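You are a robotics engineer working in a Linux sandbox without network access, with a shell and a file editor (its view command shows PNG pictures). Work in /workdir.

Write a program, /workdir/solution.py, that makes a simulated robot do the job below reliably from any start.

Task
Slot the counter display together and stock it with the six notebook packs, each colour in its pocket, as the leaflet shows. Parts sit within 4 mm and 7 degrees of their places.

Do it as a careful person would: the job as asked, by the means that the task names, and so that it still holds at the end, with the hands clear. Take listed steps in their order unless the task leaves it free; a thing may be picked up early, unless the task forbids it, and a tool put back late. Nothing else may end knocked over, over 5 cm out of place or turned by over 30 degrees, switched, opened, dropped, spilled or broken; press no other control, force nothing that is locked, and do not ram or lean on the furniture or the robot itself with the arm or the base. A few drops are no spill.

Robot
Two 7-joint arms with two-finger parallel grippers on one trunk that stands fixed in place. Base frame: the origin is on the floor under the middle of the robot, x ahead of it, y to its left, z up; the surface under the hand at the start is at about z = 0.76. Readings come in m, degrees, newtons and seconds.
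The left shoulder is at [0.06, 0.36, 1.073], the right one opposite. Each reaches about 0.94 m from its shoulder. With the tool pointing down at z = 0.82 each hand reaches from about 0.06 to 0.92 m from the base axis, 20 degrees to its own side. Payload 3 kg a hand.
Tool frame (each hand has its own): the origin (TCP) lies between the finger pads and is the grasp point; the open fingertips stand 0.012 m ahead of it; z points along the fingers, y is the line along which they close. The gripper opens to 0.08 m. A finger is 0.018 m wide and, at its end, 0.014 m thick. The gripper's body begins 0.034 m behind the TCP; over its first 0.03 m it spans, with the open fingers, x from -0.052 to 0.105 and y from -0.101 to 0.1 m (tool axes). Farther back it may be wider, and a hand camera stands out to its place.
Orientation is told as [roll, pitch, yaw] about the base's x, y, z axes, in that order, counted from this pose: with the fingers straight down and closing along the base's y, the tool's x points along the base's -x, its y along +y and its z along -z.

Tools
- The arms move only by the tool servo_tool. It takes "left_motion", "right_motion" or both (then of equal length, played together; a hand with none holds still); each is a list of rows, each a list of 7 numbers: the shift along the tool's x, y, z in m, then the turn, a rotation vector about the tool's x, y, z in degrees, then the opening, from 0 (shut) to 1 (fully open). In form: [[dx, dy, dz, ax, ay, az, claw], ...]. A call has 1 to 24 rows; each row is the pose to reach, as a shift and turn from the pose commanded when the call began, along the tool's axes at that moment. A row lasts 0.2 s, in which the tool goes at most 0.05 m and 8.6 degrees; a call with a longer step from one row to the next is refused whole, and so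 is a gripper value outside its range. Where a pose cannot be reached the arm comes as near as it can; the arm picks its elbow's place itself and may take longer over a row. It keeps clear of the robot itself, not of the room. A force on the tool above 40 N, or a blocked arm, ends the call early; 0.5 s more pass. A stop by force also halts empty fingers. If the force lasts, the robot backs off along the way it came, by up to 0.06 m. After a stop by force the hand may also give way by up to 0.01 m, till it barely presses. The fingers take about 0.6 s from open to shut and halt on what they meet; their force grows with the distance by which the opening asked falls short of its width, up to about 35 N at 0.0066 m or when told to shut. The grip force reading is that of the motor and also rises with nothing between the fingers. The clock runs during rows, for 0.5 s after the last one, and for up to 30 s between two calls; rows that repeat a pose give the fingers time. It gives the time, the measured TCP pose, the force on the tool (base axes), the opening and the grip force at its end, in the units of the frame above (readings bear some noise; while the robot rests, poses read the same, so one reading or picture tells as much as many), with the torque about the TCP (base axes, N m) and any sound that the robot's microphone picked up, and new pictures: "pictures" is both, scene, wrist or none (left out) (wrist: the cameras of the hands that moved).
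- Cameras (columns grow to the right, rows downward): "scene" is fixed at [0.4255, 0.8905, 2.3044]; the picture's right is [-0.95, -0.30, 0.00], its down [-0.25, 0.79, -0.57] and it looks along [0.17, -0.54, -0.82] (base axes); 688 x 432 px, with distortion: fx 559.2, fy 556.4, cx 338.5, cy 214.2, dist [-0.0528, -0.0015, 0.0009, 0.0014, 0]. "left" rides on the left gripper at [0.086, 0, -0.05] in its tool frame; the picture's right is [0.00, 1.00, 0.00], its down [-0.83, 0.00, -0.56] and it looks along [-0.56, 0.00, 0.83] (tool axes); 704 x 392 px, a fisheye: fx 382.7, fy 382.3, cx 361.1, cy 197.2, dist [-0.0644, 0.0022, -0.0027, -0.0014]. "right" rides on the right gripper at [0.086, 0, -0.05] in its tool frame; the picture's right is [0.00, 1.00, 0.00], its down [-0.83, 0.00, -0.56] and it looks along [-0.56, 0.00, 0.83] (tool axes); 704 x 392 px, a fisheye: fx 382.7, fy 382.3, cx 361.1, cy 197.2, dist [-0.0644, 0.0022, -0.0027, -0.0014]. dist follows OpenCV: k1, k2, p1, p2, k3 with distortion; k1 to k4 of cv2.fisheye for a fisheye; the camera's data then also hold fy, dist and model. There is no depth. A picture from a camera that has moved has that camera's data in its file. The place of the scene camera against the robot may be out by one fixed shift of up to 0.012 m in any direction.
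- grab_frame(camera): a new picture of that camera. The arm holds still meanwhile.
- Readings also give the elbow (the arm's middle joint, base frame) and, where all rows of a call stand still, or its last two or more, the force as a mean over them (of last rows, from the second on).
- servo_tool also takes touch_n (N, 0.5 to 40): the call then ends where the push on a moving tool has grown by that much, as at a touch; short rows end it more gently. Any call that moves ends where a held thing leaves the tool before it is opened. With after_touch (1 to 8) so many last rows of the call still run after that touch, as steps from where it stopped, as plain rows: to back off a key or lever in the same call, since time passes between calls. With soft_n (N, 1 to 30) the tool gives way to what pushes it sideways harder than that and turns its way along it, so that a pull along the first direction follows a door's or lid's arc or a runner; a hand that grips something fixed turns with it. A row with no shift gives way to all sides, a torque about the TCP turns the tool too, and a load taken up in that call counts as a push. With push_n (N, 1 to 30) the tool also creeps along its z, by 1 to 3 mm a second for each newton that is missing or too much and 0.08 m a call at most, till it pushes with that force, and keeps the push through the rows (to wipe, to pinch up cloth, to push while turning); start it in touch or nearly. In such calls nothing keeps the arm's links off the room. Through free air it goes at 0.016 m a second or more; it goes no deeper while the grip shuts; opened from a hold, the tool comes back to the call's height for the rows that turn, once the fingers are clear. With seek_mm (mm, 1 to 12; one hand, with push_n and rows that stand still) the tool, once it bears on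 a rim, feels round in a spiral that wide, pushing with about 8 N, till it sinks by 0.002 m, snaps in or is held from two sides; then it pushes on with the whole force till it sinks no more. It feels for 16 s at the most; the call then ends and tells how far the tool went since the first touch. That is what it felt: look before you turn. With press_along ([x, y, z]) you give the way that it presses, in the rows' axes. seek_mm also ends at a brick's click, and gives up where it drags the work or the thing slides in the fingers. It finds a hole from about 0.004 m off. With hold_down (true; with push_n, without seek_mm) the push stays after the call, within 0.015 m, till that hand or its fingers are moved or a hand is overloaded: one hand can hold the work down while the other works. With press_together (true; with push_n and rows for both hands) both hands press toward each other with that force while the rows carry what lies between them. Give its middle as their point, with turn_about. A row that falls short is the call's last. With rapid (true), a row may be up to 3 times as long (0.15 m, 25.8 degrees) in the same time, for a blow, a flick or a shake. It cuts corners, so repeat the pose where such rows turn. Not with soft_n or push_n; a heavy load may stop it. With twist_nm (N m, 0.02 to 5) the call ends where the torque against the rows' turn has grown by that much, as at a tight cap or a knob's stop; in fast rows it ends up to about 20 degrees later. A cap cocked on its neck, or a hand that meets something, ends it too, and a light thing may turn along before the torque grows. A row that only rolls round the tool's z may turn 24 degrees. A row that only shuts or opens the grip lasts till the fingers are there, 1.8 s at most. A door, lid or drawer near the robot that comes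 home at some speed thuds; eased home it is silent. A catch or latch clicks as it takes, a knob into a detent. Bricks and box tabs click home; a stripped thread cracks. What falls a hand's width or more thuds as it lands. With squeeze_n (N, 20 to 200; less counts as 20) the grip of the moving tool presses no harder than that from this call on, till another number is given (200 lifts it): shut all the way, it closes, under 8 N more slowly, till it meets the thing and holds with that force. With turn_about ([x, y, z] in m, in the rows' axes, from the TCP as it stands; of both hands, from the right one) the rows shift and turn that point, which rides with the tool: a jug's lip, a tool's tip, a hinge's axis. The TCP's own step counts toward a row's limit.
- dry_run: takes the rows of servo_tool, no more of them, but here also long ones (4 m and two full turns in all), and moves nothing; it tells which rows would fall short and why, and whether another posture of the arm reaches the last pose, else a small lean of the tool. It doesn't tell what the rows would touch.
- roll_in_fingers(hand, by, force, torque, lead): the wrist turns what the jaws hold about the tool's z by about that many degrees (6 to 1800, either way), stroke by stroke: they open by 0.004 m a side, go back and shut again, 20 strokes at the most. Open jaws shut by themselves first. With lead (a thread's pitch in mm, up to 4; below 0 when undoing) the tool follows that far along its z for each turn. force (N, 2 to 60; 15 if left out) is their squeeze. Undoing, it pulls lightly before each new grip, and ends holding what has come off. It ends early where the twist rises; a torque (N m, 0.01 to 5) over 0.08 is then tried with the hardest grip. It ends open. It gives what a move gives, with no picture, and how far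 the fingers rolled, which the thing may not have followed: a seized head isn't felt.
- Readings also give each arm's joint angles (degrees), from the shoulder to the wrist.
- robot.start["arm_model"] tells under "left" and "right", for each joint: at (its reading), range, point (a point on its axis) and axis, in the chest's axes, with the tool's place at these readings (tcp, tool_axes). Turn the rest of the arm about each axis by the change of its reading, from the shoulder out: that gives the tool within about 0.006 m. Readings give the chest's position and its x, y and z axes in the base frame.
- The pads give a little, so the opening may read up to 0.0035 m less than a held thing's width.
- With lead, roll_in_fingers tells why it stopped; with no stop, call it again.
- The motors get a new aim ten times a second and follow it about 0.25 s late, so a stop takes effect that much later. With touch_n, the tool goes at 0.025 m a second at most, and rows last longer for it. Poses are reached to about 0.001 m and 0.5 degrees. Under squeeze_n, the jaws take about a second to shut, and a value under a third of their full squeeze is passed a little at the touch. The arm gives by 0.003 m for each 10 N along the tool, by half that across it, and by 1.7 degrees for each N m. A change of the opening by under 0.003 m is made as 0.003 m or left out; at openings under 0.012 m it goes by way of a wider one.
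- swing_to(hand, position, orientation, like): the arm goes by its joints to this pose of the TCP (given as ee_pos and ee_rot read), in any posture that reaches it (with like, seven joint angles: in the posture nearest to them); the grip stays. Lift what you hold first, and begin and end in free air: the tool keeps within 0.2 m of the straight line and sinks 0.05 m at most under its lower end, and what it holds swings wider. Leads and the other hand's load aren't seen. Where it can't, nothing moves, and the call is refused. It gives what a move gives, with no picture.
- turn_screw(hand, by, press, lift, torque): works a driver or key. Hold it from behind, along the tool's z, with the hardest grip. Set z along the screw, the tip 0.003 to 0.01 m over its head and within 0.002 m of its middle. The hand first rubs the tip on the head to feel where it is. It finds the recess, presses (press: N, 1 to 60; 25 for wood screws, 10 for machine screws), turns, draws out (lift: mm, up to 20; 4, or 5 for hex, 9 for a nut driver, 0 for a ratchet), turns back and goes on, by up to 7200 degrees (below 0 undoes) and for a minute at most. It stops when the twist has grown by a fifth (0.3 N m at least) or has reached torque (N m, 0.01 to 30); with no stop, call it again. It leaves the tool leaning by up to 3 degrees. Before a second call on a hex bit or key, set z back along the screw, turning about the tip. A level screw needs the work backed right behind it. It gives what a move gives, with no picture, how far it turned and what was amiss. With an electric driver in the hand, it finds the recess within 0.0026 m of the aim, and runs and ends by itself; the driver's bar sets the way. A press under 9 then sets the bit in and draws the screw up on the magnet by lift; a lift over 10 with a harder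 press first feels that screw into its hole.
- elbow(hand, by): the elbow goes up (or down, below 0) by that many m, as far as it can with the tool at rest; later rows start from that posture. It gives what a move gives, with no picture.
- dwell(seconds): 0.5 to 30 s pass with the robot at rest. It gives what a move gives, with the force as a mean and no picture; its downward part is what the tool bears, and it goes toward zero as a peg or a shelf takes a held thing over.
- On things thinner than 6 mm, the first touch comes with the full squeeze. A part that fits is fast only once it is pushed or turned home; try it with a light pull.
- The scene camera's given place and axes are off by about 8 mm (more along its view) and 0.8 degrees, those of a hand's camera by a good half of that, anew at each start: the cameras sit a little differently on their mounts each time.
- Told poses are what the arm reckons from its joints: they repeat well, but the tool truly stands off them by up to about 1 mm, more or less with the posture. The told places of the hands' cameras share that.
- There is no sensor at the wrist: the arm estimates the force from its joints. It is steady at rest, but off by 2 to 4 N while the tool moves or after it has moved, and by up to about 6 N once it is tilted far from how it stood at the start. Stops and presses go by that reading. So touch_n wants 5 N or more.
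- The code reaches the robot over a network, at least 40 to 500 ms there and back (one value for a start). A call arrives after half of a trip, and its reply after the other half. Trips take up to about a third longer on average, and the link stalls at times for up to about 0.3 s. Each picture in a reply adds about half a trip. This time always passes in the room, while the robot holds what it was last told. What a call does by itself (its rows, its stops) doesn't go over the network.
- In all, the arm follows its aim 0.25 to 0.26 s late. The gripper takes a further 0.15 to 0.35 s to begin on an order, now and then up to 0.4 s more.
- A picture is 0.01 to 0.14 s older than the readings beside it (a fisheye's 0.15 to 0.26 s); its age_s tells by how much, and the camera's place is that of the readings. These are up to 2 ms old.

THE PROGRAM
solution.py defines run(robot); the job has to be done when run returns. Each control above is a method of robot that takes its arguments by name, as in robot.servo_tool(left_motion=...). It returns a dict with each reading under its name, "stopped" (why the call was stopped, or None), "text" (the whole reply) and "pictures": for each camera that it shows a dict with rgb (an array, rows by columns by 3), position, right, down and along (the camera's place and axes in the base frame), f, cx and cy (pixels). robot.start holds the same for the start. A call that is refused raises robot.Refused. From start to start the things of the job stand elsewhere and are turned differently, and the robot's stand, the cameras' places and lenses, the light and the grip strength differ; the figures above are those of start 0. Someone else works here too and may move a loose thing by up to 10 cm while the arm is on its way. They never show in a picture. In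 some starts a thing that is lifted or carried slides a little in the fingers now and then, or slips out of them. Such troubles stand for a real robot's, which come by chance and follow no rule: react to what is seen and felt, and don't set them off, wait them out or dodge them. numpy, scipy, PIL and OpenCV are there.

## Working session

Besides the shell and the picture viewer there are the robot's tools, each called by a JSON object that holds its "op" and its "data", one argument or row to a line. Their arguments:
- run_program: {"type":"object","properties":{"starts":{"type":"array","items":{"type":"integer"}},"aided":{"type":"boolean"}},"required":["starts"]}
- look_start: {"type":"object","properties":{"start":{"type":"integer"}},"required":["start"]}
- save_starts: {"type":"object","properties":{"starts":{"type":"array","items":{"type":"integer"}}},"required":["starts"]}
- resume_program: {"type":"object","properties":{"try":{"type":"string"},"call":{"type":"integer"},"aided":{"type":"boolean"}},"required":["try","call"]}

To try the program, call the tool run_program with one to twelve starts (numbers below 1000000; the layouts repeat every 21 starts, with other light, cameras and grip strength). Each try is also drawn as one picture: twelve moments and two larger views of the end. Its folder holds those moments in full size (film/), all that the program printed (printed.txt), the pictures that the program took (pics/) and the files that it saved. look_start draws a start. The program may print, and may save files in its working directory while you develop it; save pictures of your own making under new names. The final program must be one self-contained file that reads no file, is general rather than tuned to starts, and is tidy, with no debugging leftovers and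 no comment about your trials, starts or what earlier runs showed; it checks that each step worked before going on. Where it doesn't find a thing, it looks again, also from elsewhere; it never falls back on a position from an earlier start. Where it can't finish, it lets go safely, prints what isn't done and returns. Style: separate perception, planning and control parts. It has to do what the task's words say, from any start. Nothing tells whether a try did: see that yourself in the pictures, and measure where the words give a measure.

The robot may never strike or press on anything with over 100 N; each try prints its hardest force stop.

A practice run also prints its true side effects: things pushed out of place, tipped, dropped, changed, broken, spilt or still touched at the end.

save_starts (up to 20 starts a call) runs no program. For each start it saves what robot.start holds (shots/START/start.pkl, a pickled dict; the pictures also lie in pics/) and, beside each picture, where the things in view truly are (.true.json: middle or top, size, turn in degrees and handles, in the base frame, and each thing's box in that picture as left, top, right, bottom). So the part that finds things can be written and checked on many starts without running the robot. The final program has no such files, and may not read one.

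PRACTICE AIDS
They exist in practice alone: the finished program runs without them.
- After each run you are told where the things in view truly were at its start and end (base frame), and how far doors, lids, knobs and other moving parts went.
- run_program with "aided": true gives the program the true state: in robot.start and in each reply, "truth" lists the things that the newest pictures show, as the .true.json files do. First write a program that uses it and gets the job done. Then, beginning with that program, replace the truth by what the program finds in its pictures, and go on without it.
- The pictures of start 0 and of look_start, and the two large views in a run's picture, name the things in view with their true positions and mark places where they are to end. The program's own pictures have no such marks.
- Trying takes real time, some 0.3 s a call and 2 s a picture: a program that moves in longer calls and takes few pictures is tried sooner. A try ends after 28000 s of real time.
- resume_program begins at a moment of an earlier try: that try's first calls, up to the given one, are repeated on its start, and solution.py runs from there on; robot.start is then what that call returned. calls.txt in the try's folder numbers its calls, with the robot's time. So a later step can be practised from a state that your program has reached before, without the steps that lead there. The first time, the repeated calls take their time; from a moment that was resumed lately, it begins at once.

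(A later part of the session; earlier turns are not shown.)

{"op": "resume_program", "data": {
  "try": "029_start26",
  "call": 298
}}

```text
start 26: the program ran to its end; ended at 3789 s after 1508 calls; force stops 5, the hardest at 40 N; side effects: none; picture: runs/030_start26/film.png
truly, at the start (base frame, m): display plinth middle [0.76, -0.041, 0.773], turned -2.0 degrees; stepped side panel middle [0.787, 0.345, 0.842], turned -81.0 degrees; stepped side panel middle [0.826, 0.351, 0.842], turned -81.0 degrees; stepped side panel middle [0.866, 0.357, 0.842], turned -81.0 degrees; price board middle [0.63, 0.312, 0.788], turned -81.0 degrees; low cross board middle [0.709, 0.324, 0.803], turned -81.0 degrees; high cross board middle [0.749, 0.33, 0.818], turned -81.0 degrees; tall cross board middle [0.907, 0.355, 0.833], turned -81.0 degrees; low riser middle [0.423, 0.194, 0.775], turned 13.0 degrees; low riser middle [0.593, -0.221, 0.775], turned 64.0 degrees; tall riser middle [0.516, 0.028, 0.79], turned -176.0 degrees; tall riser middle [0.47, -0.376, 0.79], turned 51.0 degrees; blue notebook pack middle [0.742, -0.389, 0.839], turned -93.0 degrees; orange notebook pack middle [0.808, -0.262, 0.839], turned -93.0 degrees; red notebook pack middle [0.688, -0.257, 0.839], turned -93.0 degrees; green notebook pack middle [0.802, -0.392, 0.839], turned -93.0 degrees
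truly, at the end (base frame, m): display plinth middle [0.528, -0.001, 0.773], turned -88.0 degrees; stepped side panel middle [0.518, -0.002, 0.844], turned 1.0 degrees; stepped side panel middle [0.521, -0.112, 0.844], turned 2.0 degrees; stepped side panel middle [0.791, 0.348, 0.842], turned -80.0 degrees; price board middle [0.414, 0.426, 0.762], turned -167.0 degrees; low cross board middle [0.498, -0.002, 0.824], turned -88.0 degrees; high cross board middle [0.537, -0.002, 0.839], turned -88.0 degrees; tall cross board middle [0.575, -0.001, 0.854], turned -89.0 degrees; low riser middle [0.517, 0.053, 0.801], turned 92.0 degrees; tall riser middle [0.554, 0.056, 0.816], turned 92.0 degrees; blue notebook pack middle [0.519, -0.319, 0.775], turned -35.0 degrees; orange notebook pack middle [0.482, -0.058, 0.859], turned -88.0 degrees; red notebook pack middle [0.805, -0.105, 0.775], turned 4.0 degrees; green notebook pack middle [0.52, -0.06, 0.889], turned -88.0 degrees; pink notebook pack middle [0.555, 0.054, 0.919], turned -88.0 degrees; purple notebook pack middle [0.558, -0.058, 0.919], turned -89.0 degrees
Trying again: the panel cannot be gripped where it is.
Trying again: the panel cannot be gripped where it is.
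Trying again: the panel cannot be gripped where it is.
Trying again: the panel cannot be gripped where it is.
Trying again: the panel cannot be gripped where it is.
Trying again: the panel cannot be gripped where it is.
Trying again: the left hand has lost what it held.
Trying again: the price board cannot be gripped where it is.
Trying again: the price board cannot be gripped where it is.
Trying again: the price board cannot be gripped where it is.
Trying again: the left hand has lost what it held.
Trying again: the right hand has lost what it held.
Trying again: the left hand has lost what it held.
Trying again: the right hand has lost what it held.
Trying again: the right hand was stopped in row 1 (right hand): the force on the tool passed its limit at 40 N (the readings are from after the stop); the commanded pose is now the measured one.
Trying again: the blue pack could not be gripped.
Trying again: the blue pack could not be gripped.
Trying again: the right hand has lost what it held.
Trying again: the right hand was stopped in row 1 (right hand): the force on the tool passed its limit at 40 N (the readings are from after the stop); the commanded pose is now the measured one.
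Trying again: the red pack could not be gripped.
Trying again: the red pack could not be gripped.
Trying again: the right hand has lost what it held.
solution.py:2962: UserWarning: Gimbal lock detected. Setting third angle to zero since it is not possible to uniquely determine all angles.
  if after: after(self, ctx, r, *a, **k)
Trying again: the left hand fell short of its goal.
Trying again: a post leans.
Trying again: the left hand fell short of its goal.
Trying again: the left hand fell short of its goal.
The display is built and stocked.
[1796 3772.5]   lower 37.0 left 6.1
```

```bash
cd /workdir; wc -l runs/030_start26/log.txt; cat dev/L.sh; bash dev/L.sh 030 26 298 620 230 | head -230
```

```text
670 runs/030_start26/log.txt
# usage: L.sh RUN START from to [width]
awk -v a=$3 -v b=$4 '{n=substr($0,2,4)+0} n>=a && n<=b' /workdir/runs/$1_start$2/log.txt | sed 's/  */ /g; s/servo_tool //; s/touch_n/t/; s/(the readings are from after the stop)//' | cut -c1-${5:-200}
[ 298 677.4] ===== fit panel
[ 298 677.4] nudge panel (705.4 -51.4 761.4 | -71.83 0.67 89.31)
[ 298 677.4] drag panel right 11 (652.7 -50.5 795.3 | 0.00 0.00 0.00) (732.7 -51.7 795.3 | 0.00 0.00 0.00)
[ 303 689.4] . {'t': 6} STOP row 11 (right hand): touch r [ 0.6526 -0.05 0.7963] F[-0.5, 0.9, 0.9] w0.0
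[ 303 689.4] lower 16.0 left 8.6
[ 304 692.9] . {'push_n': 6, 'press_along': [2.117582368135751e-22, -0.0017453283658983088, 0.9999984769132877]} STOP row 13 (right hand): the force on the tool passed its limit r [ 0.7283 -0.0515 0.7825] F[0.0, -1.4, -0.3] w0.0
[ 308 698.9] confirm panel True (0.29 -6.15 7.46 | -5.42 -0.54 -1.16) sup 0.92
[ 308 698.9] dragged to (748.8 -48.2 759.2 | -77.24 0.60 90.02)
[ 308 698.9] Trouble: the panel cannot be gripped where it is
[ 308 698.9] RECOVER
[ 312 704.6] ===== fit panel
[ 312 704.6] nudge panel (748.8 -48.2 759.2 | -77.24 0.60 90.02)
[ 312 704.6] drag panel right 11 (694.2 -48.1 787.3 | 0.00 0.00 0.00) (734.2 -48.1 787.3 | 0.00 0.00 0.00)
[ 317 715.2] . {'t': 6} STOP row 11 (right hand): touch r [ 0.6945 -0.0482 0.7893] F[0.1, 0.4, -0.2] w0.0
[ 317 715.2] lower 16.0 left 10.1
[ 318 718.6] . {'push_n': 6, 'press_along': [-0.003490651415223732, -0.0017453177327606357, 0.9999923845803574]} r [ 0.7341 -0.0487 0.7814] F[-0.1, -0.9, -1.1] w0.0
[ 322 724.5] confirm panel True (0.35 -1.61 2.01 | -0.63 -0.85 -1.35) sup 0.52
[ 322 724.5] dragged to (781.2 -48.4 741.5 | -77.88 -6.27 89.61)
[ 322 724.5] Trouble: the panel cannot be gripped where it is
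[ 322 724.5] RECOVER
[ 326 730.2] ===== fit panel
[ 326 730.2] nudge panel (781.2 -48.4 741.5 | -77.88 -6.27 89.61)
[ 326 730.2] drag panel right 11 (723.7 -59.6 768.3 | 0.00 0.00 0.00) (741.1 -69.5 768.3 | 0.00 0.00 0.00)
[ 331 740.0] . {'t': 6} STOP row 5 (right hand): touch r [ 0.724 -0.0597 0.7759] F[-0.8, 0.4, -0.9] w0.0
[ 331 740.0] lower 16.0 left 14.5
[ 332 743.3] . {'push_n': 6, 'press_along': [-0.0017453283658983088, -0.0, 0.9999984769132877]} r [ 0.7417 -0.0682 0.7761] F[-2.8, 2.3, 4.8] w0.0
[ 336 749.1] confirm panel True (-0.32 -1.66 1.98 | -1.38 0.25 0.05) sup 0.54
[ 336 749.1] dragged to (797.6 -57.7 746.7 | -79.24 -6.17 89.86)
[ 336 749.1] Trouble: the panel cannot be gripped where it is
[ 336 749.1] RECOVER
[ 340 755.0] ===== fit panel
[ 340 755.0] nudge panel (797.6 -57.7 746.7 | -79.24 -6.17 89.86)
[ 340 755.0] drag panel right 11 (739.8 -68.9 772.0 | 0.00 0.00 0.00) (757.2 -78.8 772.0 | 0.00 0.00 0.00)
[ 345 765.3] . {'t': 6} STOP row 8 (right hand): touch r [ 0.7402 -0.0685 0.7758] F[-0.5, -0.3, -0.5] w0.0
[ 345 765.3] lower 16.0 left 12.2
[ 346 768.7] . {'push_n': 6, 'press_along': [-0.0, 0.003490651415223732, 0.9999939076577904]} r [ 0.7572 -0.0773 0.7758] F[-5.1, 2.3, 6.9] w0.0
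[ 350 774.4] confirm panel True (-0.38 -1.38 1.53 | -1.19 0.52 0.44) sup 0.53
[ 350 774.4] dragged to (813.8 -68.0 746.7 | -80.38 -5.64 89.24)
[ 350 774.4] Trouble: the panel cannot be gripped where it is
[ 350 774.4] RECOVER
[ 354 780.3] ===== fit panel
[ 354 780.3] nudge panel (813.8 -68.0 746.7 | -80.38 -5.64 89.24)
[ 354 780.3] drag panel right 11 (755.7 -58.3 772.8 | 0.00 0.00 0.00) (773.1 -48.4 772.8 | 0.00 0.00 0.00)
[ 359 790.6] . {'t': 6} STOP row 8 (right hand): touch r [ 0.7554 -0.0586 0.7762] F[0.5, 0.9, -0.4] w0.0
[ 359 790.6] lower 16.0 left 11.4
[ 360 794.0] . {'push_n': 6, 'press_along': [-0.0017453283658983088, 0.001745325707611866, 0.9999969538288952]} r [ 0.773 -0.0488 0.776 ] F[-3.7, -1.6, 5.4] w0.0
[ 365 801.6] confirm panel True (-0.41 -2.87 2.80 | -2.82 0.63 -0.18) sup 0.62
[ 365 801.6] dragged to (828.9 -58.9 751.8 | -83.20 -3.27 88.02)
[ 365 801.6] Trouble: the panel cannot be gripped where it is
[ 365 801.6] GAVE UP on panel the panel cannot be gripped where it is
[ 372 813.8] ===== fit panel
[ 372 813.8] nudge panel (828.9 -58.9 751.8 | -83.20 -3.27 88.02)
[ 372 813.8] drag panel right 11 (733.0 -56.1 778.1 | 0.00 0.00 0.00) (713.0 -55.5 778.1 | 0.00 0.00 0.00)
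[ 377 827.7] . {'t': 6} STOP row 13 (right hand): touch r [ 0.7325 -0.0557 0.776 ] F[-1.4, 1.2, 2.1] w0.0
[ 377 827.7] lower 16.0 left 5.7
[ 378 831.0] . {'push_n': 6, 'press_along': [-0.0017453283658983088, 2.117582368135751e-22, 0.9999984769132877]} r [ 0.7145 -0.0556 0.776 ] F[4.2, 0.8, 5.3] w0.0
[ 382 836.6] confirm panel True (-0.73 -4.01 3.76 | -3.29 1.42 1.59) sup 0.74
[ 382 836.6] dragged to (807.0 -59.0 755.0 | -86.44 -1.56 86.56)
[ 382 836.6] Trouble: the panel cannot be gripped where it is
[ 382 836.6] RECOVER
[ 386 842.4] ===== fit panel
[ 386 842.4] nudge panel (807.0 -59.0 755.0 | -86.44 -1.56 86.56)
[ 386 842.4] drag panel right 11 (747.4 -65.5 772.9 | 0.00 0.00 0.00) (764.1 -76.5 772.9 | 0.00 0.00 0.00)
[ 391 853.0] . {'t': 6} STOP row 10 (right hand): touch r [ 0.7478 -0.0647 0.7759] F[-0.9, 1.1, -0.1] w0.0
[ 391 853.0] lower 16.0 left 10.9
[ 392 856.4] . {'push_n': 6, 'press_along': [-0.003490651415223732, -0.0, 0.9999939076577904]} r [ 0.7642 -0.0739 0.7762] F[-3.1, 0.6, 6.7] w0.0
[ 396 862.1] confirm panel True (-0.31 -5.31 -0.16 | -3.55 1.06 -0.97) sup 0.90
[ 396 862.1] dragged to (820.7 -69.5 762.0 | -90.00 0.00 85.44)
[ 396 862.1] Trouble: the panel cannot be gripped where it is
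[ 396 862.1] RECOVER
[ 400 868.2] ===== fit panel
[ 400 868.2] nudge panel (820.7 -69.5 762.0 | -90.00 0.00 85.44)
[ 400 868.2] drag panel right 11 (746.1 -43.4 776.0 | 0.00 0.00 0.00) (747.6 -23.5 776.0 | 0.00 0.00 0.00)
[ 405 879.6] . {'t': 6} STOP row 13 (right hand): touch r [ 0.7472 -0.0434 0.7761] F[0.2, 0.2, 0.8] w0.0
[ 405 879.6] lower 16.0 left 7.7
[ 406 882.9] . {'push_n': 6, 'press_along': [-0.0017453283658983088, 0.0034906460986589443, 0.9999923845803573]} r [ 0.749 -0.0247 0.7761] F[0.3, -3.9, 6.1] w0.0
[ 410 888.5] confirm panel True (0.76 -0.03 -1.14 | -0.01 -0.61 -2.50) sup 0.87
[ 410 888.5] dragged to (824.8 -49.9 762.0 | -90.00 0.00 86.10)
[ 412 892.5] confirm panel True (0.26 -0.00 1.87 | -0.00 0.00 -0.00) sup 0.87
[ 415 898.4] . {'t': 8.0} r [ 0.7878 -0.1061 0.7745] F[0.2, 1.3, -1.1] w0.0737
[ 420 905.1] . {'t': 6} STOP row 5 (right hand): touch r [ 0.7883 -0.1053 0.7724] F[-0.6, -0.7, -1.2] w0.0737
[ 422 908.2] close_on panel right (-58.0 -12.0 31.5 | 90.00 0.00 0.00) tool (787.6 -105.3 774.0 | -0.00 -0.00 86.10) True w 0.0623
[ 422 908.2] lift panel right
[ 423 910.4] HANDOVER from right
[ 429 924.1] offered True moved (0.06 -2.86 0.68 | 0.19 -0.86 0.12) sup 0.82 0.79
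[ 432 933.4] . {'t': 8.0} l [0.7217 0.0435 1.1619] F[-1.8, 0.2, 0.7] w0.0148
[ 434 935.9] close_on panel left (56.7 0.0 125.0 | 0.00 0.00 -180.00) tool (721.2 43.5 1161.7 | 33.74 4.05 -162.22) True w 0.0042
[ 442 951.4] confirm plinth True (-1.14 1.01 0.00 | 0.00 0.00 -0.03) sup 0.83
[ 442 951.4] held True moved (-0.48 0.46 0.47 | 0.02 0.60 0.03) disp (0.11 0.03 -0.02 | 0.06 0.15 -0.03) rel (0.4 -11.9 74.6 | -0.03 3.35 89.99) sup 0.93 0.67
[ 444 956.8] . {'t': 8} l [0.5776 0.0003 0.9163] F[0.3, -0.2, 0.0] w0.0042
[ 446 956.8] held True moved (0.43 0.21 -0.24 | 0.01 0.15 0.05) disp (0.08 0.00 0.01 | 0.02 0.08 -0.02) rel (0.2 -10.7 33.5 | 0.04 2.67 90.02) sup 0.92 0.70
[ 451 964.9] . {'t': 6} STOP row 8 (left hand): touch l [0.5783 0.0006 0.9131] F[0.3, 0.1, -0.4] w0.0042
[ 451 964.9] lower 16.9 left 13.0
[ 453 972.9] . {'t': 6} l [0.5774 0.0007 0.9 ] F[-0.1, -0.1, -0.1] w0.0042
[ 453 972.9] lower 11.8 left -0.1
[ 455 977.0] . {'t': 8.0} l [0.5726 0.0003 0.8945] F[-1.0, 0.6, 6.5] w0.0042
[ 455 977.0] lower 9.4 left 4.5
[ 455 977.0] inserted, height 1.0 drop 0.0
[ 460 982.7] part panel True (-0.13 0.15 -0.87 | 0.06 -0.16 -0.12) sup 0.84
[ 460 982.7] ===== fit panel
[ 463 993.1] confirm board rack True (3.37 2.02 -0.00 | -0.00 0.00 -0.23) sup 0.80
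[ 463 993.1] part panel True (0.35 0.07 -0.00 | 0.06 0.00 0.03) sup 0.77
[ 466 1002.4] . {'t': 8.0} l [0.8345 0.2919 0.8915] F[0.2, 0.2, 0.6] w0.0144
[ 468 1004.9] close_on panel left (56.7 0.0 125.0 | 0.00 0.00 -180.00) tool (834.7 292.0 891.0 | 0.08 -0.00 98.96) True w 0.0042
[ 468 1004.9] lift panel left
[ 476 1025.5] held True moved (-1.26 0.64 1.15 | 0.09 -0.58 0.04) disp (0.04 0.01 0.05 | -0.01 0.00 -0.00) rel (110.1 -12.1 76.1 | -0.01 1.71 90.04) sup 0.83 0.70
[ 478 1031.3] . {'t': 8} l [ 0.5844 -0.1089 0.9147] F[-1.3, 0.1, -0.6] w0.0042
[ 480 1031.3] held True moved (-0.36 0.56 -0.19 | 0.13 -0.19 -0.04) disp (0.05 -0.01 0.06 | -0.03 -0.01 -0.00) rel (110.3 -11.1 33.8 | -0.16 2.21 89.96) sup 0.84 0.76
[ 485 1040.9] . {'t': 6} l [ 0.5857 -0.1092 0.8983] F[-1.2, -0.4, -0.7] w0.0042
[ 485 1040.9] lower 17.0 left 0.7
[ 487 1045.2] . {'t': 8.0} STOP row 9 (left hand): touch l [ 0.5807 -0.1095 0.8934] F[-1.5, -0.3, 0.2] w0.0042
[ 487 1045.2] lower 9.0 left 5.6
[ 487 1045.2] inserted, height 2.1 drop 0.0
[ 492 1050.5] part panel True (-0.31 0.19 -0.57 | 0.13 -0.09 -0.13) sup 0.75
[ 492 1050.5] ===== fit price board
[ 494 1055.6] confirm board rack True (-3.55 0.32 -0.00 | -0.00 0.00 0.15) sup 0.87
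[ 494 1055.6] part price board True (-0.04 0.33 0.00 | 0.39 0.00 0.02) sup 0.96
[ 497 1063.2] . {'t': 8.0} l [0.6182 0.379 0.8094] F[0.0, 0.0, 0.2] w0.0144
[ 502 1069.2] close_on price board left (-68.0 0.0 44.0 | 0.00 0.00 0.00) tool (619.1 379.5 810.0 | -0.22 -0.00 -80.92) True w 0.0034
[ 502 1069.2] lift price board left
[ 504 1076.3] TESTDROP price board (466.1 466.0 830.0 | -26.75 12.11 -171.84)
[ 508 1084.4] Trouble: the left hand has lost what it held
[ 508 1084.4] RECOVER
[ 508 1084.4] SLIP/LOST price board (458.2 437.5 881.8 | -26.80 12.30 -171.80)
[ 527 1116.2] confirm tall riser True (2.81 0.81 -0.00 | -0.00 -0.00 0.24) sup 0.90
[ 527 1116.2] confirm low riser True (1.15 -0.38 -0.00 | -0.00 -0.00 0.17) sup 0.90
[ 527 1116.2] FOUND price board 4 (465.5 461.5 765.7 | -95.25 -0.31 -167.25) rel (-463.7 -47.3 5.7 | -95.25 -0.31 -79.06) sup 0.88
[ 527 1116.2] ===== fit price board
[ 535 1141.0] . {'t': 8.0} l [0.5162 0.3113 0.7914] F[-0.6, 0.6, 0.7] w0.041
[ 538 1144.9] close_on tall riser left (0.0 0.0 32.0 | 0.00 0.00 0.00) tool (517.5 311.4 792.0 | -0.00 -0.00 0.45) True w 0.0296
[ 538 1144.9] lift tall riser left
[ 539 1147.1] put_down tall riser (515.0 261.4 760.0 | 0.00 0.00 0.00)
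[ 541 1153.0] . {'t': 8.0} l [0.5156 0.2615 0.7915] F[-2.1, 1.0, 6.3] w0.0296
[ 541 1153.0] lower 37.0 left 1.8
[ 543 1157.2] nudge price board (465.5 461.5 765.7 | -95.25 -0.31 -167.25)
[ 543 1157.2] drag price board left 11 (450.9 435.2 778.4 | 0.00 0.00 0.00) (431.4 430.8 778.4 | 0.00 0.00 0.00)
[ 548 1167.5] . {'t': 6} STOP row 12 (left hand): touch l [0.4512 0.4349 0.7764] F[-2.2, -1.8, -0.4] w0.0
[ 548 1167.5] lower 16.0 left 6.6
[ 549 1171.0] . {'push_n': 6, 'press_along': [-0.0017453283658983088, -2.117582368135751e-22, 0.9999984769132877]} l [0.433 0.4305 0.776 ] F[-0.4, 2.3, 6.7] w0.0
[ 553 1176.8] dragged to (446.6 457.2 765.5 | -94.75 -0.48 -167.40)
[ 553 1176.8] Trouble: the price board cannot be gripped where it is
[ 553 1176.8] RECOVER
[ 557 1183.6] ===== fit price board
[ 557 1183.6] nudge price board (446.6 457.2 765.5 | -94.75 -0.48 -167.40)
[ 557 1183.6] drag price board left 11 (431.9 431.0 778.4 | 0.00 0.00 0.00) (412.4 426.6 778.4 | 0.00 0.00 0.00)
[ 562 1194.1] . {'t': 6} STOP row 11 (left hand): touch l [0.4323 0.4316 0.7759] F[-1.1, -0.9, 1.1] w0.0
[ 562 1194.1] lower 16.0 left 6.2
[ 563 1197.4] . {'push_n': 6, 'press_along': [0.003490651415223732, 0.0017453177327606355, 0.9999923845803573]} l [0.4145 0.4269 0.776 ] F[1.0, 0.4, 6.9] w0.0
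[ 567 1203.2] dragged to (427.2 452.3 765.4 | -94.60 -0.62 -167.37)
[ 567 1203.2] Trouble: the price board cannot be gripped where it is
[ 567 1203.2] RECOVER
[ 571 1209.3] ===== fit price board
[ 576 1221.4] . {'t': 8.0} l [0.3908 0.2633 0.7891] F[-1.3, 0.2, -0.8] w0.041
[ 579 1225.3] close_on low riser left (0.0 0.0 29.0 | 0.00 0.00 0.00) tool (389.9 262.5 789.0 | -0.00 0.00 90.14) True w 0.0293
[ 579 1225.3] lift low riser left
[ 580 1227.5] put_down low riser (415.0 -213.6 760.0 | 0.00 0.00 0.00)
[ 582 1236.9] . {'t': 8.0} l [ 0.4152 -0.2142 0.7889] F[-1.8, 0.1, 2.9] w0.0293
[ 582 1236.9] lower 37.0 left 2.7
[ 584 1239.7] nudge price board (427.2 452.3 765.4 | -94.60 -0.62 -167.37)
[ 584 1239.7] drag price board left 11 (412.6 426.1 778.3 | 0.00 0.00 0.00) (393.0 421.7 778.3 | 0.00 0.00 0.00)
[ 589 1252.5] . {'t': 6} STOP row 13 (left hand): touch l [0.4128 0.4256 0.7761] F[-0.8, -0.1, 0.8] w0.0
[ 589 1252.5] lower 16.0 left 6.4
[ 590 1255.8] . {'push_n': 6, 'press_along': [-0.0017453283658983088, -0.0017453257076118663, 0.9999969538288952]} l [0.3945 0.4216 0.7759] F[1.6, 0.2, 4.7] w0.0
[ 594 1263.2] dragged to (408.6 448.5 765.7 | -94.39 -0.82 -167.48)
[ 594 1263.2] Trouble: the price board cannot be gripped where it is
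[ 594 1263.2] RECOVER
[ 598 1268.8] ===== fit price board
[ 598 1268.8] nudge price board (408.6 448.5 765.7 | -94.39 -0.82 -167.48)
[ 598 1268.8] drag price board left 11 (393.9 422.3 778.7 | 0.00 0.00 0.00) (374.4 417.9 778.7 | 0.00 0.00 0.00)
[ 603 1279.4] . {'t': 6} STOP row 12 (left hand): touch l [0.3934 0.4221 0.7763] F[-0.8, 0.0, 0.0] w0.0
[ 603 1279.4] lower 16.0 left 5.6
[ 604 1280.5] . {'push_n': 6, 'press_along': [0.003490651415223732, -0.0, 0.9999939076577904]} STOP row 2 (left hand): the force on the tool passed its limit at l [0.3932 0.4221 0.7761] F[-0.4, 0.3, 0.0] w0.0
[ 608 1287.9] dragged to (407.9 448.4 765.9 | -94.60 -0.92 -167.50)
[ 608 1287.9] Trouble: the price board cannot be gripped where it is
[ 608 1287.9] GAVE UP on price board the price board cannot be gripped where it is
[ 615 1297.3] ===== fit low board
[ 617 1301.2] confirm board rack True (1.36 -0.77 0.00 | 0.00 -0.00 0.11) sup 0.84
[ 617 1301.2] part low board True (0.05 -0.23 0.00 | -0.15 -0.00 -0.05) sup 0.96
[ 620 1309.0] . {'t': 8.0} l [0.6972 0.3908 0.8398] F[-1.9, -0.3, -0.6] w0.0148
```

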